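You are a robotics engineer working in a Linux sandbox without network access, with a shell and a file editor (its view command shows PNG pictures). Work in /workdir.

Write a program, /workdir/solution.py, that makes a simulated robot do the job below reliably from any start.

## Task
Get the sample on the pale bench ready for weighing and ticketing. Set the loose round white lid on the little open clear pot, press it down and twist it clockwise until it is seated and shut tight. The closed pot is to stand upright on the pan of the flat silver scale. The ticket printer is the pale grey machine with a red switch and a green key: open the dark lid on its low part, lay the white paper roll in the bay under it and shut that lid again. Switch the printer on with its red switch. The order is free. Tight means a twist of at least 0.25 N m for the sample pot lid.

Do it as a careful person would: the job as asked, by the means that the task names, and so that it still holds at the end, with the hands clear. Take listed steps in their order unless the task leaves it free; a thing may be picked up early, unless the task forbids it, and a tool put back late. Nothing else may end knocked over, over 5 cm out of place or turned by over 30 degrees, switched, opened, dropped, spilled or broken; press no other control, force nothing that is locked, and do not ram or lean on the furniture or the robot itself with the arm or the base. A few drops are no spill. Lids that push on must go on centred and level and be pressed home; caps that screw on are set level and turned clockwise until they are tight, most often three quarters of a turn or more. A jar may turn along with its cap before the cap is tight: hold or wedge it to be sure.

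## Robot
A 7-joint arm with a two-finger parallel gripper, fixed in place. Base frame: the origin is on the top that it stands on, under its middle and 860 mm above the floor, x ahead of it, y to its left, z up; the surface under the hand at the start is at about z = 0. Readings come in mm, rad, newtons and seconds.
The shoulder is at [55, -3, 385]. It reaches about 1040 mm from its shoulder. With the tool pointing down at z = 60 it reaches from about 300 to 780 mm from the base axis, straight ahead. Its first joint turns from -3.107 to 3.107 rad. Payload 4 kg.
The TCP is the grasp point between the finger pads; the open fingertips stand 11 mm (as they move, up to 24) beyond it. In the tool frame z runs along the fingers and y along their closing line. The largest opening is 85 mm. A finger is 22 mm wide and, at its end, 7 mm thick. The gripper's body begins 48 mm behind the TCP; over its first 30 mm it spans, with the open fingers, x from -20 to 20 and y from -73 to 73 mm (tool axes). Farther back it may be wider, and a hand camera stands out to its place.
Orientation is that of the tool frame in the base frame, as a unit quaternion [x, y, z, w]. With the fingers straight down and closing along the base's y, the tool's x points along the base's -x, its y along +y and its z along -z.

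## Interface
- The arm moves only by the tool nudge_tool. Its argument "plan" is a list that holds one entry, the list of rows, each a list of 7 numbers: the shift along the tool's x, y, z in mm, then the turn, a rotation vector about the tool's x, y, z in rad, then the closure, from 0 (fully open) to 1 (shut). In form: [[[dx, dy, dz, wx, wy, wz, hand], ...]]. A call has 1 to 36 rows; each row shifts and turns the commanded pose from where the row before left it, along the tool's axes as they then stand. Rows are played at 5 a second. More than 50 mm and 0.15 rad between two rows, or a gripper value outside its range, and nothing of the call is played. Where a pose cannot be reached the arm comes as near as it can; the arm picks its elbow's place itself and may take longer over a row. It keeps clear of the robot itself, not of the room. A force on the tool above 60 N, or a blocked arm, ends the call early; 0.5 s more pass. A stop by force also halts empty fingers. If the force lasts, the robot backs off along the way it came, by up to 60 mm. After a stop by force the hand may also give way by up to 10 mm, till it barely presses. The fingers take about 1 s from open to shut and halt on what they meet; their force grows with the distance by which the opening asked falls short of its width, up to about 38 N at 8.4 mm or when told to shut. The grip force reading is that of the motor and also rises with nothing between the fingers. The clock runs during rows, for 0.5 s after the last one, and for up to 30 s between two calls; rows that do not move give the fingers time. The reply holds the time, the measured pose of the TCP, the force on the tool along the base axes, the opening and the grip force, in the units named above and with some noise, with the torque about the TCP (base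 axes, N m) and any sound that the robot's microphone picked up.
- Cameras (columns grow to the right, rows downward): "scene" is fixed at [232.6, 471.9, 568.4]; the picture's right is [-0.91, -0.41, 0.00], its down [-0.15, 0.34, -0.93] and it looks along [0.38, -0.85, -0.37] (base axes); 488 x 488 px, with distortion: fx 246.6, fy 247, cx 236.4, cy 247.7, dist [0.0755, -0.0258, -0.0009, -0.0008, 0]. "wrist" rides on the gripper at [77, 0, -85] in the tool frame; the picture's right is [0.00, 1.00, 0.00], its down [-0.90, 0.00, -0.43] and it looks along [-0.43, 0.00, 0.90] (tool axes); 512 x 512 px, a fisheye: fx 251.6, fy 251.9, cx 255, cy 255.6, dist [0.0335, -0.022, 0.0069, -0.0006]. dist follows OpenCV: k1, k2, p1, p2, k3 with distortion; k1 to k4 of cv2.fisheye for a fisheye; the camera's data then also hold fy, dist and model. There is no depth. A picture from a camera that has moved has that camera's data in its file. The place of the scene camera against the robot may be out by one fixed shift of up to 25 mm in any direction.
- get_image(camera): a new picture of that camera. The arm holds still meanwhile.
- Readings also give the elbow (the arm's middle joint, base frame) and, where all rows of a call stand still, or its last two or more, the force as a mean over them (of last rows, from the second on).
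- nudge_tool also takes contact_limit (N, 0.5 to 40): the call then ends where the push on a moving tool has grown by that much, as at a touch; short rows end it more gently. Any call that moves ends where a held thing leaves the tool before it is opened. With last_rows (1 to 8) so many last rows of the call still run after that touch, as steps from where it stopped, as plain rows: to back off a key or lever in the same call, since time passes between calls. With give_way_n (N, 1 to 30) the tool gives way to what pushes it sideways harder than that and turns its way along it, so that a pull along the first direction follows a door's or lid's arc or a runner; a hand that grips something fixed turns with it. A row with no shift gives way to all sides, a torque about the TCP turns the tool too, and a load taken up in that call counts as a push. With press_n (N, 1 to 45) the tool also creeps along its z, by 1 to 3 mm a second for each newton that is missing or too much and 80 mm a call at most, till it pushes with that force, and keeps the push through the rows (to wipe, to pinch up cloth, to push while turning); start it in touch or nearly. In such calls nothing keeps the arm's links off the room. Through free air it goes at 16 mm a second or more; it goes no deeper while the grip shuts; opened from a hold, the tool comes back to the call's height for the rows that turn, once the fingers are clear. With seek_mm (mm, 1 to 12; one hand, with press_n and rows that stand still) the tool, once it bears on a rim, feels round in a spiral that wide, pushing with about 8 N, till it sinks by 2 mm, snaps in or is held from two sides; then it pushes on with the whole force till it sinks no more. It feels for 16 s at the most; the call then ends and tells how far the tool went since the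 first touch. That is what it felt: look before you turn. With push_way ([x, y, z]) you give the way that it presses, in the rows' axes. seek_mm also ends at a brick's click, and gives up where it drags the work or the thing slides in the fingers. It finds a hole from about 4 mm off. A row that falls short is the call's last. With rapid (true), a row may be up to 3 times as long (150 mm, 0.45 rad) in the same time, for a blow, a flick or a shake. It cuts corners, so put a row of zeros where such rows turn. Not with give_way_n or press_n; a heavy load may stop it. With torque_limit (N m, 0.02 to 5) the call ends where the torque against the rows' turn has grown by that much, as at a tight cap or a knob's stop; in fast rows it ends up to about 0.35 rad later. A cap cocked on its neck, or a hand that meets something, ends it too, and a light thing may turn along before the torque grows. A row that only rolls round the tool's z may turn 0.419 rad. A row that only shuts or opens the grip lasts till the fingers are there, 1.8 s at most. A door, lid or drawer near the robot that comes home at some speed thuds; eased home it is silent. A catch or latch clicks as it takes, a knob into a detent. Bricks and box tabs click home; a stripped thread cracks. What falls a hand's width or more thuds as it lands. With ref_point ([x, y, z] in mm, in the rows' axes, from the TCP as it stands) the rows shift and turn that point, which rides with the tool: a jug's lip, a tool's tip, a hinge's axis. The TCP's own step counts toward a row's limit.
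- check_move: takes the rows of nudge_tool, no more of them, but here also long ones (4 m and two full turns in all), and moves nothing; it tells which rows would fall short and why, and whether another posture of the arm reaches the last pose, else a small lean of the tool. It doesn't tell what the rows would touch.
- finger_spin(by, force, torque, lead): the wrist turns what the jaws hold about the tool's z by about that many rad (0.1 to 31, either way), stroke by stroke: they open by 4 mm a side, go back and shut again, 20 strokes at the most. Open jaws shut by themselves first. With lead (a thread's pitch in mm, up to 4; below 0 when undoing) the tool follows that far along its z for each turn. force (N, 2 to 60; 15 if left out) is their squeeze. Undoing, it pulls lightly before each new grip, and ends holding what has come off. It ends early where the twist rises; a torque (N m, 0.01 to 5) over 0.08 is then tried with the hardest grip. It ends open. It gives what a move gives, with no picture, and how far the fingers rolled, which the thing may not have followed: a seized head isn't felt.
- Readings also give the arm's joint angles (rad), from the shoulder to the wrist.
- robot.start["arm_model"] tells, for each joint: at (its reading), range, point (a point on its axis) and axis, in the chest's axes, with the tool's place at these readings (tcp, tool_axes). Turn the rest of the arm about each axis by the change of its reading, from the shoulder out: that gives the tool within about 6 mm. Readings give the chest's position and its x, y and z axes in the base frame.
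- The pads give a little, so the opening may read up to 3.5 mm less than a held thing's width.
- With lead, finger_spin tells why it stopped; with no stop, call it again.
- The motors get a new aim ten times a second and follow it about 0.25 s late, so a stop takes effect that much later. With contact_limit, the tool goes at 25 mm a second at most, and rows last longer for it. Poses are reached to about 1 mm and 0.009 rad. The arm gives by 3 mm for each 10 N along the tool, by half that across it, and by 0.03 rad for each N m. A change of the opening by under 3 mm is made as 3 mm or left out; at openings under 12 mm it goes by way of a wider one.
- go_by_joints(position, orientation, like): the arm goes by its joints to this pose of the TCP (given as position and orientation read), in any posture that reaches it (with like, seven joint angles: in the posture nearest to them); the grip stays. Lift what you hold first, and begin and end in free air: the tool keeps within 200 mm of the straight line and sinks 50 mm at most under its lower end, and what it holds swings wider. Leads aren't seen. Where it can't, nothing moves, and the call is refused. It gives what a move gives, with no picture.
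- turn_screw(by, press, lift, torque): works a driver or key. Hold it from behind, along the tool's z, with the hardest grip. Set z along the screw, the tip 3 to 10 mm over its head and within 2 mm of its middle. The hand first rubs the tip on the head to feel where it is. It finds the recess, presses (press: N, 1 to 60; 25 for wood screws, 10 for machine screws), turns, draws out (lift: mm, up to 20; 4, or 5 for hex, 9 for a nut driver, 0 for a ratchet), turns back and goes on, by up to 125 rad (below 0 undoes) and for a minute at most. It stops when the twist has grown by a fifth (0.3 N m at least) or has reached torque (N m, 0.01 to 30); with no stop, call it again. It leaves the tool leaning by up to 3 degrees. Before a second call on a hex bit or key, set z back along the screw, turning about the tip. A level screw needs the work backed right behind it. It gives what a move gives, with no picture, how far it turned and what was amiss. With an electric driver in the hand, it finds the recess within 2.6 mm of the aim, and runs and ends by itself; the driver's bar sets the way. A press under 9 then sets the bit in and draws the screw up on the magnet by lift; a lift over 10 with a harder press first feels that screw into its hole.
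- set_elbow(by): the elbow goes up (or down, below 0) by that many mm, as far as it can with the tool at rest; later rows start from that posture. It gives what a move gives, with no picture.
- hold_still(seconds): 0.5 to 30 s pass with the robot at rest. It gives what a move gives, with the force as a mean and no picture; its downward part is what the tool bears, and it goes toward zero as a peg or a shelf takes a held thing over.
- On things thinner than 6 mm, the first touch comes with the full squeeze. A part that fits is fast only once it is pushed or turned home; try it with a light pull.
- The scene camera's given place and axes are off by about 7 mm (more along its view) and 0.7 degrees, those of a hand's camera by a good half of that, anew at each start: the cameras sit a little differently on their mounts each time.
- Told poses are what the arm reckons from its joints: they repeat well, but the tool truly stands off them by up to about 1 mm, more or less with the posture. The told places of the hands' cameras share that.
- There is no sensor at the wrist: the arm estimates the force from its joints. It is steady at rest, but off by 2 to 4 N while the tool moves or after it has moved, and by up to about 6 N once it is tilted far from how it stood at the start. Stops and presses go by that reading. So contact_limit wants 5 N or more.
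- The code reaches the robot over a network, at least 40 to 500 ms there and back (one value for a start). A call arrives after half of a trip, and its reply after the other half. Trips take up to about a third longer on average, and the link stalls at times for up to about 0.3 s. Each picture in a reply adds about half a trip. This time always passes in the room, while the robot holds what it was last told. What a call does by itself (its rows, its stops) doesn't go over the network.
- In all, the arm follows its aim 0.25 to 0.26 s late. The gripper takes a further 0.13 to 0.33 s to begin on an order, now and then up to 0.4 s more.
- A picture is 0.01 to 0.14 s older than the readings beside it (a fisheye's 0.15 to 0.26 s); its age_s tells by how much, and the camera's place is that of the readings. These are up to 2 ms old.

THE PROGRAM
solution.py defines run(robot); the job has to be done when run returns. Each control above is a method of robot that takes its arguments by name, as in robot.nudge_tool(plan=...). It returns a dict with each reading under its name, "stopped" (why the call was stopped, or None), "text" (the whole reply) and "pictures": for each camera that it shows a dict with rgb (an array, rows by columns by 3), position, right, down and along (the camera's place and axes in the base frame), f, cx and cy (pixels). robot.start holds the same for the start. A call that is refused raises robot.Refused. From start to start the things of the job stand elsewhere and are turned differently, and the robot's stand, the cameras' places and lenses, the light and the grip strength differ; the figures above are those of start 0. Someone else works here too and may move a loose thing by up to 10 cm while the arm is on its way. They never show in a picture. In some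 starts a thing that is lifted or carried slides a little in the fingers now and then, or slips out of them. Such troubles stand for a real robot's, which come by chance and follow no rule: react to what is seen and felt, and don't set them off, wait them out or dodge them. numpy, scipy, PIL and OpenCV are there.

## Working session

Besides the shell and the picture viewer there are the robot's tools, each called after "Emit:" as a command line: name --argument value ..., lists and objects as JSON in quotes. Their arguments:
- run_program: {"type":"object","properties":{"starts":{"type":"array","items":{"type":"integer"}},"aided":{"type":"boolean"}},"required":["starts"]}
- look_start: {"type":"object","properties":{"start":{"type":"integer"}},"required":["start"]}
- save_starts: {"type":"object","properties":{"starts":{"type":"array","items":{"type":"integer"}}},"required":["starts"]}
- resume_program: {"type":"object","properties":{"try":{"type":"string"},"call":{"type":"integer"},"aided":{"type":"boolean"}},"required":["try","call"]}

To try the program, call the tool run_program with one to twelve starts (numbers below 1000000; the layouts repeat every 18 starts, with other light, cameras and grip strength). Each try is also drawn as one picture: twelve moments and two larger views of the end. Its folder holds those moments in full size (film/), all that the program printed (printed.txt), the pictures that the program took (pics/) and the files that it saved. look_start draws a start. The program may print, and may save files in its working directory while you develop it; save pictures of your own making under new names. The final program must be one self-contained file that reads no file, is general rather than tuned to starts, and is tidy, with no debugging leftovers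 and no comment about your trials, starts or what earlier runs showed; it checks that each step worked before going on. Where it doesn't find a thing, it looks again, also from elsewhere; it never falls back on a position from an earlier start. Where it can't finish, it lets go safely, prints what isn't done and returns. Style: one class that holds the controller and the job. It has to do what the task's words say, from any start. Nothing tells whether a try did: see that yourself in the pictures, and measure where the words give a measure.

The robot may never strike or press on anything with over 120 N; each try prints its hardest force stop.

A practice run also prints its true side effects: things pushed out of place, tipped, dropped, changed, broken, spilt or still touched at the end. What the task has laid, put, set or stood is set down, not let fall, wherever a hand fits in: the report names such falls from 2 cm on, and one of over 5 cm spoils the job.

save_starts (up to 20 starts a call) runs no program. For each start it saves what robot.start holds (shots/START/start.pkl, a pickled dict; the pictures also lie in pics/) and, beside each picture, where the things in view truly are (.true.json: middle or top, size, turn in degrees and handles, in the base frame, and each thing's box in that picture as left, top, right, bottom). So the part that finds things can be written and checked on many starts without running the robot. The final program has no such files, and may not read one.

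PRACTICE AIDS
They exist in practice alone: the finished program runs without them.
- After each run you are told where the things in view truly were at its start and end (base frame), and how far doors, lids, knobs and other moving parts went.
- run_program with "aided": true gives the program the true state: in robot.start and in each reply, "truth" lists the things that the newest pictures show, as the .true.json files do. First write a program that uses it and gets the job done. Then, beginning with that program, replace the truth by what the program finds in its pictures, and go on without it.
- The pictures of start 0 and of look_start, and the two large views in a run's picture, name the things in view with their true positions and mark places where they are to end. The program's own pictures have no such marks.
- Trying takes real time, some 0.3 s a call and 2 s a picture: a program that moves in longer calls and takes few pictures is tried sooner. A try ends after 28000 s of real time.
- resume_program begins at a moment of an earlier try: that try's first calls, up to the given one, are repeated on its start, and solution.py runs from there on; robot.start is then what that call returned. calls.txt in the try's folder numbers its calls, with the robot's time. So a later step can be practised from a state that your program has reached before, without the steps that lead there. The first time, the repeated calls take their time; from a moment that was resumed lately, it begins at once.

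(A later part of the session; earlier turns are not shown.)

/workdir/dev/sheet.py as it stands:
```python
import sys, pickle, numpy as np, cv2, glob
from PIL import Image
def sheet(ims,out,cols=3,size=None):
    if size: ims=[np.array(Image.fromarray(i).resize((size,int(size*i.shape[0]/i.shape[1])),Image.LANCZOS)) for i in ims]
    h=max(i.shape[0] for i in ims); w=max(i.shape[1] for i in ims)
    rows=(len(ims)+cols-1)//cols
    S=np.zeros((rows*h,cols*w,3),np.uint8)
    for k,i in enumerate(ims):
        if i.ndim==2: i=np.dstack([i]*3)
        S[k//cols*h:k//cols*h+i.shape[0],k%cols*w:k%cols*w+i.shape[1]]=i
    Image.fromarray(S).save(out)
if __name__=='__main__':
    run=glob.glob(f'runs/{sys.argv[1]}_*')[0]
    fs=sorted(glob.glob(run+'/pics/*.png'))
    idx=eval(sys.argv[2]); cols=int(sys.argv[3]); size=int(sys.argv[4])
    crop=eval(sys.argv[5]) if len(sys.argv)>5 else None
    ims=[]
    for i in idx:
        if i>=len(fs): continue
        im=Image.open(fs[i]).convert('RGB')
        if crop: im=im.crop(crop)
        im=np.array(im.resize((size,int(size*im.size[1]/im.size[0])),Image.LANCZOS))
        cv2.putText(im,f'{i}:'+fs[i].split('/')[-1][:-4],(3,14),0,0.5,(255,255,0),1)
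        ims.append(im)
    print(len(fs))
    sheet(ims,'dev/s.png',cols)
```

```bash
cd /workdir; cat src/p_job.py; cat dev/aidedbase.py dev/aidedrun.py
```

```text
    # ------------------------------------------------------------------ looking

    def picture(self):
        picture = self.robot.get_image(camera="wrist")["pictures"]["wrist"]
        return dict(picture, tool=(self.position, self.axes), width=self.width)

    def survey(self):
        """Looks over the whole bench and notes where the things are."""
        stations = np.arange(-80, 81, 40) * DEG
        pictures = []
        for bearing in stations[::1 if self.bearing(self.position) < 0 else -1]:
            self.travel(self.shoulder * [1, 1, 0] + 420 * heading(bearing) + 330 * UP, leaning(bearing, 30 * DEG), 330)
            pictures.append(self.picture())
        self.note_places(pictures)

    def place_of(self, name):
        for _ in range(2):
            if name not in self.places:
                self.survey()
        check(name in self.places, f"the {name} was not found")
        return self.places[name]

    def approach(self, name, grasp_of, offset=(40, 0, 95)):
        """Goes to just short of a thing and finds it anew from there; returns the tool's pose for it."""
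        for _ in range(4):
            before = self.place_of(name)
            position, axes, _ = grasp_of(before)
            for farther in (0.0, 140.0):
                station = self.into_reach(position - axes @ (offset + UP * farther), axes)
                self.travel(station, axes, 0.0 if self.held else OVER_BENCH)
                self.view = self.picture()
                found = self.find(name, self.view, before)
                if found:
                    break
            if not found:
                del self.places[name]
                check(not self.held, f"the {name} is no longer where it was")
                continue
            self.places[name] = found
            if not farther and np.linalg.norm(found[0] - before[0]) < 25:
                return grasp_of(found)
        raise RuntimeError(f"the {name} could not be made out from close by")

    # ------------------------------------------------------------------ handling

    def pick(self, name, grasp, width):
        """Grips a thing; returns its pose in the tool's frame."""
        position, axes, self.opening = grasp
        check(self.move(position - axes[:, 2] * 60, axes), f"the arm fell short of the {name}")
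        check(not self.touch(position, 8.0, 5.0), f"the fingers met something on the way to the {name}")
        check(abs(self.grip(0.0) - width + 0.5) < 3.0, f"the fingers missed the {name}")
        self.held = {"name": name, "width": self.width, "height": position[2]}
        centre, own_axes = self.places[name]
        return (centre - position) @ axes * [1, 0, 1], axes.T @ own_axes

    def let_go(self, opening=OPEN):
        self.note_held_place()
        self.held = None
        self.grip(opening)

    def note_held_place(self):
        if self.held:
            centre, own_axes = self.places[self.held["name"]]
            self.places[self.held["name"]] = (np.array([*self.position[:2], centre[2]]), own_axes)

    def set_down(self, position):
        """Lowers what is held until it rests, about at this position of the tool, and leaves it there."""
        self.move(position + UP * 6)
        check(self.touch(position - UP * 6, 6.0, 1.5), "nothing was felt under the thing being set down")
        self.let_go()
        self.move(self.position - self.axes[:, 2] * 70)

    def back_off(self):
        """After a setback, sets down what is held and takes the hand clear."""
        try:
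            if self.over_printer():
                self.move(self.into_reach(self.position + UP * max(20.0, 175 - self.position[2]), self.axes), step=15.0)
                origin, frame = self.places["printer"]
                self.move(self.into_reach(origin + frame @ (0, 290, self.position[2]), self.axes))
            if self.held:
                self.touch(self.position * [1, 1, 0] + UP * (self.held["height"] - 4), 6.0, 4.0)
        except (RuntimeError, self.robot.Refused) as trouble:
            print(f"While backing off: {trouble}.")
        self.let_go(OPEN if self.width > 30 else self.opening)
        self.move(self.into_reach(self.position - self.axes[:, 2] * 70, self.axes))
        self.grip(OPEN)

    def over_printer(self):
        if "printer" not in self.places:
            return False
        origin, frame = self.places["printer"]
        x, y, _ = (self.position - origin) @ frame
        return -100 < x < 220 and -70 < y < 175

    def first_reachable(self, choices, what):
        """The first of some paths, each a list of poses, that the arm can follow."""
        for path in choices:
            if all(self.reachable(*pose) for pose in path):
                return path
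        raise RuntimeError(f"{what} is out of reach")

    def hand_fits(self, position, axes, opening):
        """Whether the hand at this pose keeps off the bench and off the things that are known to stand on it."""
        points = hand_points(opening) @ axes.T + position
        for name in BULK.keys() & self.places.keys():
            local = (points - self.places[name][0]) @ self.places[name][1]
            if any(np.all((local > np.subtract(low, 7)) & (local < np.add(high, 7)), axis=1).any() for low, high in BULK[name]):
                return False
        return points[:, 2].min() > 2

    # ------------------------------------------------------------------ the printer

    def fingertip_path(self, points, tip, bearings, tilt, what):
        """Poses that lead a point of the shut fingers through points of the printer's frame."""
        origin, frame = self.places["printer"]
        turned = (frame @ leaning(bearing * DEG, tilt * DEG) for bearing in bearings)
        return self.first_reachable(([(origin + frame @ p - axes @ tip, axes) for p in points] for axes in turned), what)

    def look_at_printer(self, tilt=50):
        """Finds the printer anew; returns the picture and how far its lid stands open."""
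        for bearings in ((-70, -55, -90), (-50, -40, -100), (-85, -60, -45)):
            self.place_of("printer")
            self.opening = OPEN
            self.travel(*self.fingertip_path([(10, 90, 105)], (50, 0, 160), bearings, tilt, "the printer")[0], OVER_PRINTER)
            picture = self.picture()
            found = self.find_printer(picture)
            if found:
                self.places["printer"], angle = found
                return picture, angle
        del self.places["printer"]
        raise RuntimeError("the printer could not be made out from close by")

    def open_printer(self):
        """Lifts the lid by its tab with the shut fingertips and pushes it over its hinge."""
        for _ in range(3):
            angle = self.look_at_printer()[1] / DEG
            if angle > 98:
                return
            first = max(angle - 15, 0)
            under = [(6, 170, 97), (6, 138, 97), (6, 138, 120)] if angle < 25 else [round_hinge(6, 175, first), round_hinge(6, 120, first)]
            arc = [round_hinge(6, 120, a) for a in np.linspace(first + 15, 102, 7)]
            path = self.fingertip_path(under + arc + [(6, 60, 280)], (11, 0, 24), (-60, -45, -75, -90), 60, "the printer's lid")
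            self.opening = 0.0
            self.travel(*path[0], 0.0)
            self.follow(path[1:-1], 10.0)
            self.move(*path[-1])
        raise RuntimeError("the printer's lid does not open")

    def shut_printer(self):
        """Reaches behind the lid from the side, draws it over and presses it home."""
        for _ in range(3):
            angle = self.look_at_printer()[1] / DEG
            if angle < 2:
                return
            behind = max(angle + 18, 25)
            arc = [round_hinge(-40, 100, a) for a in np.linspace(behind, 15, 8)]
            points = [round_hinge(-110, 100, behind)] + arc + [(-40, 98, 114), (-50, 110, 200)]
            path = self.fingertip_path(points, (0, 0, 24), (-20, -30), 55, "the printer's lid")
            self.opening = 0.0
            self.travel(*path[0], OVER_PRINTER)
            self.follow(path[1:-2], 12.0)
            self.touch(path[-2][0], 6.0, 2.0)
            self.move(*path[-1])
        raise RuntimeError("the printer's lid does not shut")

    def bay_pose(self, tilt):
        """The tool's axes over the bay: camera away from the tall part, hand leaning clear of the open lid."""
        return self.places["printer"][1] @ turn(-ACROSS * (6 * DEG + tilt / 8)) @ turn(-AHEAD * tilt) @ tool_axes(np.pi)

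    def roll_grasp(self, roll):
        """A shallow grip across the roll that will leave it about level in the bay; failing that, a grip on its ends."""
        origin, frame = self.places["printer"]
        tilts = [t for t in np.arange(0, 41, 2) * DEG if self.reachable(origin + frame @ (BAY + UP * 58), self.bay_pose(t), 3.0)]
        check(tilts, "the printer's bay is out of reach")
        choices = []
        for flip in (0.0, np.pi):
            along = turn(UP * (direction(roll[1][:, 2]) + flip))
            for pitch in np.arange(-12, 41, 2) * DEG:
                tilt = min(tilts, key=lambda t: t + 0.9 * abs(t - pitch) + 10 * max(abs(t - pitch) - 13 * DEG, 0))
                depth = tip_length(2 * ROLL_RADIUS) + 11 * abs(np.tan(pitch)) - 7.5 / np.cos(pitch)
                for cant in np.arange(-26, 27, 2) * DEG if abs(tilt - pitch) < 15 * DEG else ():
                    axes = along @ turn(ACROSS * cant) @ turn(AHEAD * pitch) @ tool_axes(0.0)
                    cost = tilt + abs(tilt - pitch) + 3 * cant ** 2
                    choices.append((cost, tilt, roll[0] - axes[:, 2] * depth, axes, 64.0 if abs(cant) > 0.2 else 72.0))
            for cant in np.arange(-60, 61, 5) * DEG:
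                choices.append((9 + abs(cant), None, roll[0], along @ turn(ACROSS * cant) @ tool_axes(np.pi / 2), OPEN))
        for _, self.bay_tilt, position, axes, opening in sorted(choices, key=lambda choice: choice[0]):
            if self.reachable(position, axes, 3.0) and self.hand_fits(position, axes, opening):
                return position, axes, opening
        raise RuntimeError("the hand cannot get at the roll")

    def bring_roll_out(self, grasp):
        """Takes an awkwardly lying roll by its ends to the free bench before the printer."""
        self.pick("roll", grasp, ROLL_LENGTH)
        origin, frame = self.places["printer"]
        spot = self.into_reach(origin + frame @ (10, 330, ROLL_RADIUS), tool_axes(0.0))
        self.move(grasp[0] + UP * 5)
        self.move(spot + UP * 6, step=25.0)
        self.set_down(spot)

    def lay_roll(self):
        """Carries the roll low to the printer's front, lifts it over the wall and lowers it into the bay."""
        grasp = self.approach("roll", self.roll_grasp)
        if self.bay_tilt is None:
            self.bring_roll_out(grasp)
            grasp = self.approach("roll", self.roll_grasp)
            check(self.bay_tilt is not None, "the roll still lies awkwardly")
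        in_hand = self.pick("roll", grasp, 2 * ROLL_RADIUS)
        origin, frame = self.places["printer"]
        over_bay = self.bay_pose(self.bay_tilt)

        def roll_at(*point):
            return origin + frame @ point - over_bay @ in_hand[0], over_bay

        self.move(self.into_reach(grasp[0] + UP * 44, grasp[1]))
        self.travel(self.into_reach(*roll_at(10, 310, 70)), over_bay, 0.0)
        in_hand = self.find_held("roll", self.picture(), in_hand)
        clear = 113 + ROLL_RADIUS + ROLL_LENGTH / 2 * abs((over_bay @ in_hand[1])[2, 2])
        bottom = roll_at(*BAY)[0] * [1, 1, 0] + UP * (90 + 16 * np.sin(self.bay_tilt))
        over = roll_at(*BAY[:2], clear)
        self.follow([roll_at(BAY[0], 200, clear), roll_at(BAY[0], 80, clear), over, over, (bottom + UP * 28, over_bay)], 32.0)
        self.touch(bottom - UP * 4, 6.0, 3.0)
        print("bay", np.round(self.bay_tilt / DEG), np.round((self.position - origin) @ frame, 1), round(bottom[2], 1))
        check(self.position[2] < bottom[2] + 10, "the roll met the bay's rim")
        self.move(self.position + UP * 1.0)
        self.let_go(2 * ROLL_RADIUS + 4.5)
        self.move(self.position + UP * 100 + frame[:, 1] * 3, step=15.0)

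    def load_printer(self):
        if not self.loaded:
            self.open_printer()
            if not self.roll_in_bay(self.look_at_printer(25)[0]):
                self.lay_roll()
                check(self.roll_in_bay(self.look_at_printer(25)[0]), "the roll does not lie in the bay")
            self.loaded = True
        self.shut_printer()

    def switch_on(self):
        """Presses the upper end of the red rocker until the display lights."""
        for force in (6.0, 8.0, 10.0, None):
            if self.display_lit(self.look_at_printer()[0]):
                return
            check(force, "the printer's display stays dark")
            points = [SWITCH + (-20, 50, 20), SWITCH + AHEAD * 12, SWITCH - AHEAD * 6]
            path = self.fingertip_path(points, (11, 0, 24), (-60, -45, -75, -90), 60, "the switch")
            self.opening = 0.0
            self.travel(*path[0], 0.0)
            self.move(*path[1], within=1.0)
            self.touch(path[2][0], force, 1.5)
            self.follow(path[1::-1])

    # ------------------------------------------------------------------ the pot

    def upright_grasp(self, pose, height, twists=(0.0, 0.8, -0.8, 1.6)):
        """Fingers down over a round thing, leaning only as far as the arm's reach asks."""
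        position = pose[0] * [1, 1, 0] + UP * (pose[0][2] + height)
        bearing = self.bearing(position)
        for lean in sorted(np.arange(-30, 41, 5) * DEG, key=abs):
            for twist in twists:
                axes = tool_axes(bearing + twist, lean * heading(bearing))
                if self.reachable(position, axes):
                    return position, axes, 72.0
        raise RuntimeError("the place is out of reach")

    def roomy(self, position, margin=0.0):
        """Whether the upright hand can twist freely here, with its wrist well bent."""
        return 340 + margin < np.hypot(*(position - self.shoulder)[:2]) < self.reach[1] - 40 - margin

    def shift_pot(self):
        """Brings the open pot along the bench toward its lid, to where the hand can twist over it."""
        grasp = self.approach("pot", lambda pose: self.upright_grasp(pose, 34.0))
        way = (self.place_of("lid")[0] - grasp[0]) * [1, 1, 0]
        spots = [grasp[0] + unit(way) * d for d in np.arange(0, max(1, np.linalg.norm(way) - 90), 5)]
        self.pick("pot", grasp, 2 * POT_RADIUS)
        self.move(grasp[0] + UP * 6)
        self.set_down(next((spot for spot in spots if self.roomy(spot, 25.0)), spots[-1]))

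    def screw_on_lid(self):
        """Sets the lid on the pot and turns it down under a light push."""
        grip_height = tip_length(2 * LID_RADIUS) + 2.0
        neck = POT_HEIGHT - 6.0
        grasp = self.approach("lid", lambda pose: self.upright_grasp(pose, grip_height, [2.3]))
        in_hand = self.pick("lid", grasp, 2 * LID_RADIUS)
        self.move(grasp[0] + UP * (neck + 14))
        _, axes, _ = self.approach("pot", lambda pose: self.upright_grasp(pose, neck + grip_height, [2.3]), (62, 0, 14))
        in_hand = self.find_held("lid", self.view, in_hand)
        position = self.places["pot"][0] + UP * neck - axes @ in_hand[0]
        self.move(position + UP * 14, axes, within=0.8)
        self.touch(position - UP * 4, 6.0, 1.5)
        print("neck", np.round(self.position - position, 1), self.rel())
        check(self.position[2] < position[2] + 3, "the lid did not go over the pot's neck")
        self.play([[0.0] * 6] * 3 + [[0, 0, 0, 0, 0, 0.2]] * 24, press_n=22.0)
        print("turned", np.round(self.position - position, 1), self.reading["wrist_torque"][2], self.rel(), self.reading["joint angles"])
        self.let_go(72.0)
        self.places["closed pot"] = (self.places.pop("pot")[0], np.eye(3))
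        self.move(self.position + UP * 50)

    def tighten_lid(self):
        """Twists the lid with the fingertips pressed on its top, which holds the pot fast on the bench."""
        height = CLOSED_HEIGHT + tip_length(18.0)
        position, axes, _ = self.approach("closed pot", lambda pose: self.upright_grasp(pose, height, [1.0]), (50, 0, 50))
        self.opening = 18.0
        self.move(position + UP * 25, axes)
        self.move(position + UP * 8, within=0.8)
        check(self.touch(position - UP * 4, 6.0, 1.5), "the lid was not felt")
        for _ in range(3):
            stopped = self.play([[0.0] * 6] * 5 + [[0, 0, 0, 0, 0, 0.05]] * 20, press_n=45.0, torque_limit=0.3)
            print("tight", np.round(self.position - position, 1), self.reading["wrist_torque"][2], self.reading["force"][2], self.rel(), (stopped or "")[11:30])
        self.move(self.position + UP * 40)

    def cap_pot(self):
        if "closed pot" not in self.places:
            if not self.roomy(self.place_of("pot")[0]):
                self.shift_pot()
            self.screw_on_lid()
        self.tighten_lid()

    def weigh_pot(self):
        self.opening = OPEN
        self.approach("scale", lambda pose: self.upright_grasp(pose, 0.0), (60, 0, 190))
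        origin, frame = self.places["scale"]
        pan = origin + frame @ PAN
        grasp = self.approach("closed pot", lambda pose: self.upright_grasp(pose, 38.0))
        self.pick("closed pot", grasp, 2 * LID_RADIUS)
        position = grasp[0]
        self.move(position + UP * (PAN[2] + 12))
        self.move(pan + UP * (position[2] + 12), step=20.0)
        self.set_down(pan + UP * position[2])
        self.places["closed pot"] = (pan, np.eye(3))
        self.approach("closed pot", lambda pose: self.upright_grasp(pose, 38.0))

    def work(self):
        steps = {"the paper roll is not in the shut printer": self.load_printer,
                 "the printer is not switched on": self.switch_on,
                 "the pot is not shut tight": self.cap_pot,
                 "the closed pot is not on the scale": self.weigh_pot}
        undone = []
        for lack, step in steps.items():
            for _ in range(5):
                try:
                    step()
                    break
                except (RuntimeError, self.robot.Refused) as trouble:
                    print(f"Setback: {trouble}.")
                    self.back_off()
            else:
                undone.append(lack)
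        self.move(self.into_reach(self.position + UP * 120, self.axes))
        print("Not done: " + "; ".join(undone) + "." if undone else "The job is done.")

import pickle,sys,traceback
class DevJob(Job):
    def __init__(s,robot):
        s.truth={}; s.shots=[]
        Job.__init__(s,robot)
    def take(s,rep):
        for x in rep.get('truth') or []: s.truth[x['name']]=x
        if rep.get('stopped') and 'changed by as much' not in rep['stopped'] and 'torque grew' not in rep['stopped']: print('STOP',[sys._getframe(k).f_code.co_name for k in (3,4)],rep['stopped'][:70],np.round(rep['position']),rep['width'])
        return Job.take(s,rep)
    def picture(s):
        rep=s.robot.get_image(camera='wrist'); pic=rep['pictures']['wrist']
        for x in rep.get('truth') or []: s.truth[x['name']]=x
        d={k:v for k,v in pic.items() if k in('rgb','position','right','down','along','f','fy','cx','cy','dist','model','age_s')}
        f=sys._getframe(1); tag=f.f_code.co_name
        if tag=='approach': tag=f.f_locals['name']
        d.update(tool=(s.position,s.axes),name=tag,by=f.f_back.f_code.co_name,truth=dict(s.truth),width=s.width,seen=[x['name'] for x in rep.get('truth') or []]); s.shots.append(d)
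        return d
    def true(s,name):
        T=s.truth
        if name=='printer':
            t=T['ticket roll lid']; a=direction(t['axis']); o=np.array(t['pivot'])-60*heading(a); o[2]=0
            return o,turn(UP*a)
        t=T[{'pot':'sample pot','lid':'sample pot lid','closed pot':'sample pot','roll':'ticket roll','scale':'check scale'}[name]]
        c=np.array(t['centre'],float)
        if name=='roll': return c,turn(UP*t['yaw']*DEG)@turn(AHEAD*np.pi/2)
        c[2]=round(c[2]-t['size'][2]/2)
        return c,turn(UP*(t['yaw']*DEG+np.pi)) if name=='scale' else np.eye(3)
    def note_places(s,pics):
        for n in ('pot','lid','roll','scale','printer'):
            try: s.places[n]=s.true(n)
            except KeyError: print('no truth',n)
    def find(s,name,pic,near): return s.true(name)
    def find_printer(s,pic): return s.true('printer'),s.truth['ticket roll lid']['now']*DEG
    def find_held(s,name,pic,guess):
        c,A=s.true(name); p=(c-s.position)@s.axes
        print('held',name,np.round(p-guess[0],1),s.truth['ticket roll' if name=='roll' else 'sample pot lid']['tilt']); return guess
    def roll_in_bay(s,pic):
        o,F=s.true('printer'); t=s.truth['ticket roll']; p=(np.array(t['centre'])-o)@F
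        return abs(p[0])<50 and 10<p[1]<100 and p[2]<65
    def display_lit(s,pic): return s.truth['ticket station power switch']['now']>0
    def rel(s):
        a,b=s.truth['sample pot'],s.truth['sample pot lid']; return int((b['yaw']-a['yaw'])%360),int(a['yaw'])
    def straighten(s,p,R):
        q=s.reading['joint angles']; t=s.reading['time_s']; Job.straighten(s,p,R)
        if np.abs(np.subtract(q,s.reading['joint angles'])).max()>1.0: print('reset',sys._getframe(2).f_code.co_name,np.round(q,1),np.round(s.reading['joint angles'],1),round(s.reading['time_s']-t,1))
    def extra(s):
        c=s.true('lid')[0]+UP*12; b=s.bearing(c)
        for yaw,lean,off in ((-2.2,(0,0),(60,0,120)),(0,(0.3,0),(20,20,130)),(2.2,(0,0),(0,-20,100)),(1.0,(-0.2,0.3),(80,10,140)),(-1.0,(0.1,-0.35),(30,-30,110))):
            R=tool_axes(b+yaw,lean); p=c-R@np.array(off,float)
            if s.reachable(p,R,20): s.travel(p,R,120); s.picture()
    def move(s,position,axes=None,step=35.0,within=2.0):
        ok=Job.move(s,position,axes,step,within)
        if not ok: print('SHORT',[sys._getframe(k).f_code.co_name for k in (1,2)],np.round(s.position-position),s.reading['joint angles'])
        return ok
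def run(robot):
    j=DevJob(robot)
    try:
        j.work(); 
    except Exception as e: print('FAIL',traceback.format_exc()[-500:])
    pickle.dump(j.shots,open('shots.pkl','wb'))
_survey=Job.survey
def survey2(s):
    first=not s.places; _survey(s)
    if first: s.extra()
DevJob.survey=survey2
```

```bash
cd /workdir; cat dev/vis.py dev/cal.py dev/ss.py dev/lay.py dev/ed.py; python3 dev/lay.py; cat runs/020_start12/printed.txt | head -60; cat runs/020_start13/printed.txt runs/020_start14/printed.txt
```

```text
import sys,glob; sys.path.insert(0,'dev')
from ss import load; from sheet import sheet
for f in sorted(glob.glob('src/[a-l]_*.py')): exec(open(f).read())
np.set_printoptions(precision=2,suppress=True,linewidth=170)
def mkview(s,mount=np.zeros(6)):
    A=np.array([s['right'],s['down'],s['along']]).T; U,_,V=np.linalg.svd(A); A=U@V
    eye,axes=shifted((np.array(s['position'],float),A),mount)
    rgb=cv2.GaussianBlur(s['rgb'].astype(np.float32),(0,0),0.7)
    yy,xx=np.mgrid[:512,:512]
    return dict(s,eye=eye,axes=axes,grey=rgb.mean(2),smooth=rgb,clear=(np.hypot(xx-255,yy-255.6)<285).astype(np.float32))
def draw(view,outline,pose,im=None,z=3,col=(255,0,0)):
    if im is None: im=cv2.resize(view['rgb'],None,fx=z,fy=z,interpolation=cv2.INTER_CUBIC)
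    px,n=seen_edges(view,placed(outline,pose))
    for p,q in zip(px,n):
        p=(p+0.5)*z-0.5; cv2.circle(im,(int(round(p[0])),int(round(p[1]))),1,col,-1)
    return im
def true_printer(s):
    t=s['truth']['ticket roll lid']; u=unit(t['axis']); a=direction(u); a=np.round(a/(np.pi/4))*np.pi/4 if abs(wrap(a,np.pi/4))<0.01 else a
    o=np.array(t['pivot'])-60*heading(a); o[2]=0
    return o,turn(UP*a)
def ortho(v,o,eu,ev,ur,vr,res=0.5,grid=20):
    u=np.arange(ur[0],ur[1],res); w=np.arange(vr[1],vr[0],-res)
    X=np.asarray(o)+u[None,:,None]*np.asarray(eu)+w[:,None,None]*np.asarray(ev)
    m=project(v,X).astype(np.float32)
    im=cv2.remap(v['rgb'],m[...,0],m[...,1],cv2.INTER_CUBIC)
    if grid:
        for g in range(int(np.ceil(ur[0]/grid))*grid,int(ur[1]),grid):
            x=int(round((g-ur[0])/res)); im[::6,x]=(255,0,0); cv2.putText(im,str(g),(x-8,10),0,0.33,(0,255,255),1)
        for g in range(int(np.ceil((vr[0]+1)/grid))*grid,int(vr[1]),grid):
            y=int(round((vr[1]-g)/res)); im[y,::6]=(255,0,0); cv2.putText(im,str(g),(0,y+3),0,0.33,(0,255,255),1)
    return im
MOUNT={9:[1.25,-0.1,0.29,0.25,-0.02,0.14],10:[4.22,1.66,-0.02,-0.06,-0.19,-0.24],12:[2.77,0.14,-1.32,0.06,-0.57,-0.03]}
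MOUNT={k:np.array(m)*[1,1,1,DEG,DEG,DEG] for k,m in MOUNT.items()}
exec(open('dev/vis.py').read())
from scipy.optimize import least_squares
def calib(run,verbose=True,r0=25.3):
    S=[s for s in load(run) if s['name']=='sample pot lid']
    c0=np.array(S[-1]['truth']['sample pot lid']['centre'],float)*[1,1,0]
    obs=[]
    for s in S:
        v=mkview(s); R=ring(r0,12,80)
        pose,q=fit([v],lambda e:R,(c0,np.eye(3)),[10,10,10,0,0,0],14)
        px,n=seen_edges(v,placed(R,pose)); g,h=nearest_steps(v['grey'],px,n,1.5)
        obs.append((v,px+g[:,None]*n,n,h>0.015,q))
    def res(x):
        out=[]
        for v,p,n,ok,q in obs:
            e,a=shifted((v['eye'],v['axes']),x[:6]*[1,1,1,DEG,DEG,DEG])
            m=project(dict(v,eye=e,axes=a),ring(x[8],12,80)[:,:3]+[x[6],x[7],0])
            out.append(((m-p)*n).sum(1)[ok])
        return np.concatenate(out+[x[:3]/4,x[3:6]/0.4])
    r=least_squares(res,np.r_[np.zeros(6),c0[:2],r0],loss='soft_l1',f_scale=0.5)
    if verbose: print(run,'mount',r.x[:6],'centre err',r.x[6:8]-c0[:2],'r',round(r.x[8],2),'rms',np.std(r.fun).round(3),'q',np.array([o[4] for o in obs]))
    return r.x[:6]*[1,1,1,DEG,DEG,DEG]
if __name__=='__main__':
    for r in sys.argv[1:]: calib(r)
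import sys,pickle,glob,cv2,numpy as np
sys.path.insert(0,'dev')
from sheet import sheet
def load(run): return pickle.load(open(glob.glob(f'runs/{run}*')[0]+'/shots.pkl','rb'))
if __name__=='__main__':
    S=load(sys.argv[1]); idx=eval(sys.argv[2]); cols=int(sys.argv[3]); size=int(sys.argv[4])
    ims=[]
    for i in idx:
        if i>=len(S): continue
        im=cv2.resize(S[i]['rgb'],(size,size),interpolation=cv2.INTER_AREA if size<512 else cv2.INTER_CUBIC)
        cv2.putText(im,f"{i}:{S[i]['name']}",(3,14),0,0.5,(255,255,0),1); ims.append(im)
    sheet(ims,'dev/s.png',cols)
import json,pickle,numpy as np,glob
for n in range(18):
    st=pickle.load(open(f'shots/{n}/start.pkl','rb'))
    T={}
    for f in glob.glob(f'shots/{n}/pics/*.true.json'):
        for t in json.load(open(f))['things']: T[t['name']]=t
    J=np.array(st['arm_model']['point'])+st['chest position']; sh=J[0,:2]
    t=T['ticket roll lid']; u=np.array(t['axis']); a=np.round(np.arctan2(u[1],u[0])/(np.pi/4))*np.pi/4; u=np.array([np.cos(a),np.sin(a)]); v=np.array([-u[1],u[0]])
    o=np.array(t['pivot'][:2])-60*u
    P=lambda a,b:o+a*u+b*v
    pol=lambda p:'%4d@%4d'%(np.hypot(*(np.array(p[:2])-sh)),np.degrees(np.arctan2(p[1]-sh[1],p[0]-sh[0])))
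    inP=lambda p:'(%4d,%4d)'%((np.array(p[:2])-o)@u,(np.array(p[:2])-o)@v)
    r=T['ticket roll']
    print('%2d'%n,'sh',sh.round(),inP(sh),'pot',pol(T['sample pot']['centre']),inP(T['sample pot']['centre']),'lid',pol(P(-160,463)),'pan',pol(P(-320,245)),'bay',pol(P(2,56)),'u',int(np.degrees(a)),'roll',pol(r['centre']),inP(r['centre']),int(r['yaw']),'tcp',np.round(st['position']))
class Ed:
    def __init__(s,f): s.f=f; s.s=open(f).read()
    def rep(s,a,b):
        assert a in s.s,a
        s.s=s.s.replace(a,b); open(s.f,'w').write(s.s)
    def between(s,a,b,new):
        i=s.s.index(a); k=s.s.index(b,i+1) if b else len(s.s)
        s.s=s.s[:i]+new+s.s[k:]; open(s.f,'w').write(s.s)
 0 sh [60. -0.] (-619, 552) pot  242@ -24 (-400, 451) lid  468@ -11 pan  429@ -45 bay  796@ -38 u 0 roll  599@  -3 ( -22, 515) 48 tcp [ 232. -363.  403.]
 1 sh [60.  0.] (-670, 503) pot  522@   4 (-149, 541) lid  511@  -4 pan  434@ -36 bay  807@ -33 u 0 roll  634@  -6 ( -40, 427) 152 tcp [ 404. -304.  416.]
 2 sh [60.  0.] (-619, 503) pot  331@  14 (-299, 588) lid  461@  -4 pan  395@ -40 bay  765@ -35 u 0 roll  618@   0 (  -1, 502) -174 tcp [ 208. -410.  433.]
 3 sh [60.  0.] (-670, 503) pot  255@  32 (-455, 640) lid  511@  -4 pan  434@ -36 bay  807@ -33 u 0 roll  723@  -2 (  53, 470) 55 tcp [449. 145. 462.]
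 4 sh [60. -0.] (-620, 502) pot  286@   2 (-334, 513) lid  462@  -4 pan  395@ -40 bay  766@ -35 u 0 roll  569@  11 ( -62, 614) -103 tcp [ 266. -402.  396.]
 5 sh [60.  0.] (-670, 503) pot  369@ -12 (-309, 426) lid  511@  -4 pan  434@ -36 bay  807@ -33 u 0 roll  833@   0 ( 163, 493) -74 tcp [ 316. -334.  466.]
 6 sh [60.  0.] (-620, 503) pot  349@ -11 (-277, 436) lid  461@  -4 pan  395@ -40 bay  766@ -35 u 0 roll  682@   7 (  57, 590) 117 tcp [ 489. -238.  384.]
 7 sh [60.  0.] (-620, 503) pot  258@  32 (-403, 643) lid  461@  -4 pan  395@ -40 bay  765@ -35 u 0 roll  623@  -2 (   3, 480) 53 tcp [ 331. -313.  408.]
 8 sh [60.  0.] (-587, 510) pot  498@  52 ( -93, 573) lid  430@  38 pan  377@   0 bay  744@   7 u 45 roll  729@  37 ( 135, 416) -106 tcp [471. 271. 424.]
 9 sh [60. -0.] (-688, 595) pot  272@ -66 (-434, 494) lid  544@ -59 pan  508@ -88 bay  875@ -83 u -45 roll  806@ -45 ( 118, 587) 15 tcp [ 392. -240.  432.]
10 sh [60. -0.] (-638, 460) pot  257@  61 (-391, 533) lid  478@  45 pan  384@  10 bay  757@  12 u 45 roll  716@  58 (  57, 630) -153 tcp [429. 308. 394.]
11 sh [60. -0.] (-620, 502) pot  380@  -7 (-243, 452) lid  461@  -4 pan  395@ -40 bay  765@ -35 u 0 roll  613@   5 ( -10, 565) -110 tcp [503. 206. 429.]
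12 sh [60.  0.] ( 160, 503) pot  634@  -1 (-474, 515) lid  322@   7 pan  545@  28 bay  474@  70 u 180 roll  269@ -13 (-102, 564) 171 tcp [431.  88. 474.]
13 sh [60.  0.] (-637, 460) pot  236@  38 (-402, 435) lid  477@  45 pan  383@  10 bay  756@  12 u 45 roll  708@  43 (  69, 442) -6 tcp [496. 223. 430.]
14 sh [60. -0.] (-670, 502) pot  361@  14 (-320, 591) lid  511@  -4 pan  434@ -36 bay  807@ -33 u 0 roll  866@  -3 ( 195, 454) -127 tcp [521. 135. 430.]
15 sh [60.  0.] (-620, 503) pot  346@  19 (-294, 621) lid  461@  -4 pan  395@ -40 bay  765@ -35 u 0 roll  854@  -1 ( 234, 487) -84 tcp [514. 177. 422.]
16 sh [60.  0.] (-620, 503) pot  371@   9 (-254, 564) lid  461@  -4 pan  395@ -40 bay  765@ -35 u 0 roll  555@   4 ( -66, 546) -102 tcp [ 426. -338.  420.]
17 sh [60.  0.] (-638, 545) pot  248@ -53 (-392, 507) lid  485@ -54 pan  437@ -88 bay  805@ -82 u -45 roll  705@ -43 (  67, 562) -171 tcp [ -32. -375.  456.]
Setback: the printer is out of reach.
Setback: the printer is out of reach.
Setback: the printer is out of reach.
Setback: the printer is out of reach.
Setback: the printer is out of reach.
Setback: the printer is out of reach.
Setback: the printer is out of reach.
Setback: the printer is out of reach.
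SHORT ['back_off', 'work'] [  5. -18. -49.] [1.581, 0.307, 0.812, 1.054, 0.112, 2.053, -1.6]
Setback: the printer is out of reach.
SHORT ['back_off', 'work'] [  7. -24. -65.] [1.581, 0.307, 0.812, 1.054, 0.112, 2.053, -1.6]
Setback: the printer is out of reach.
SHORT ['back_off', 'work'] [  7. -24. -65.] [1.581, 0.307, 0.812, 1.054, 0.112, 2.053, -1.6]
reset approach [ 1.6  0.3  0.8  1.1  0.1  2.1 -1.6] [ 0.   0.6 -0.   2.2  0.1  0.4  2.3] 13.2
held lid [ 0.   0.3 -0.3] 0
neck [0.4 0.  0.5] (232, 120)
turned [ 6.3 -1.5 -2.7] 0.01 (344, 94) [0.318, 1.283, 0.853, 1.077, -0.922, 1.127, -2.009]
tight [10.7  1.1 -0.1] 0.07 4.6 (340, 88) row 9: the torque g
tight [20.   0.7 -0.2] 0.1 3.9 (340, 83) row 8: the torque g
tight [32.1  1.1 -0.1] 0.04 4.3 (339, 73) row 10: the torque 
Not done: the paper roll is not in the shut printer; the printer is not switched on.
held roll [ 1.5 -0.1 -0.7] 5
bay 4.0 [ 0.7 57.1 91.6] 91.1
reset shut_printer [ 0.1  0.8  0.5  1.7  1.3 -0.8 -1.1] [-0.2  0.7 -0.   1.6 -1.7  0.5  2.1] 11.1
reset look_at_printer [ 0.3  0.6  0.3  1.9 -2.2  0.5  2.4] [ 0.1  0.6 -0.   1.9  0.7 -0.4 -0.5] 10.6
reset look_at_printer [ 1.4  1.   1.1  1.6 -0.1  0.5 -1. ] [ 1.   0.7  0.4  1.6  0.9  0.7 -1.9] 3.0
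held lid [ 0.7 -1.1 -0.8] 0
neck [-0.2 -0.2 -0.6] (135, 88)
turned [ 2.1  1.5 -4.4] -0.03 (248, 60) [1.203, 0.922, 0.644, 2.136, -1.244, 0.534, -1.326]
tight [2.9 2.8 0.3] -0.12 7.6 (239, 49) row 15: the torque 
tight [4.3 4.4 0.1] -0.02 5.6 (240, 46) row 8: the torque g
tight [ 7.4  8.3 -0.4] -0.03 6.1 (238, 29) row 13: the torque 
STOP ['move', 'move'] stopped in row 1: the held thing left the tool; the commanded pose is  [338. 263.  75.] 18.0
The job is done.
reset survey [-0.3  0.1  1.2  2.2 -0.4  0.4  0.4] [-1.3  0.1  0.1  2.2 -0.1  0.3  0.1] 4.8
reset extra [ 0.8  0.9  0.8  1.9 -0.5  0.5 -0.9] [ 0.3  0.8  0.1  1.9  0.6  0.6 -1.8] 3.2
held roll [-1.2 -0.6 -1.4] 14
bay 16.0 [-2.1 56.5 94.2] 94.4
reset shut_printer [-1.5  1.1 -1.2  1.4  1.2  0.3 -0.2] [-1.3  0.9 -0.6  1.4 -0.7  0.2  1.4] 5.2
reset look_at_printer [-1.2  0.9 -0.9  1.7 -0.9 -0.3  1.6] [-0.7  0.7 -0.1  1.7  0.9 -0.3 -0.6] 5.5
held lid [-0.6 -0.1 -0.3] 0
neck [ 0.3 -0.1  0.1] (196, 3)
turned [ 2.5  0.6 -3.2] 0.22 (305, -21) [0.717, 0.925, 0.675, 2.164, -1.283, 0.548, -1.283]
tight [ 2.7  0.3 -0.1] 0.14 4.8 (302, -25) row 9: the torque g
tight [7.1 1.3 0.1] 0.1 5.3 (298, -44) row 15: the torque 
tight [10.2  3.5  0. ] 0.07 6.6 (298, -55) row 10: the torque 
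The job is done.
```

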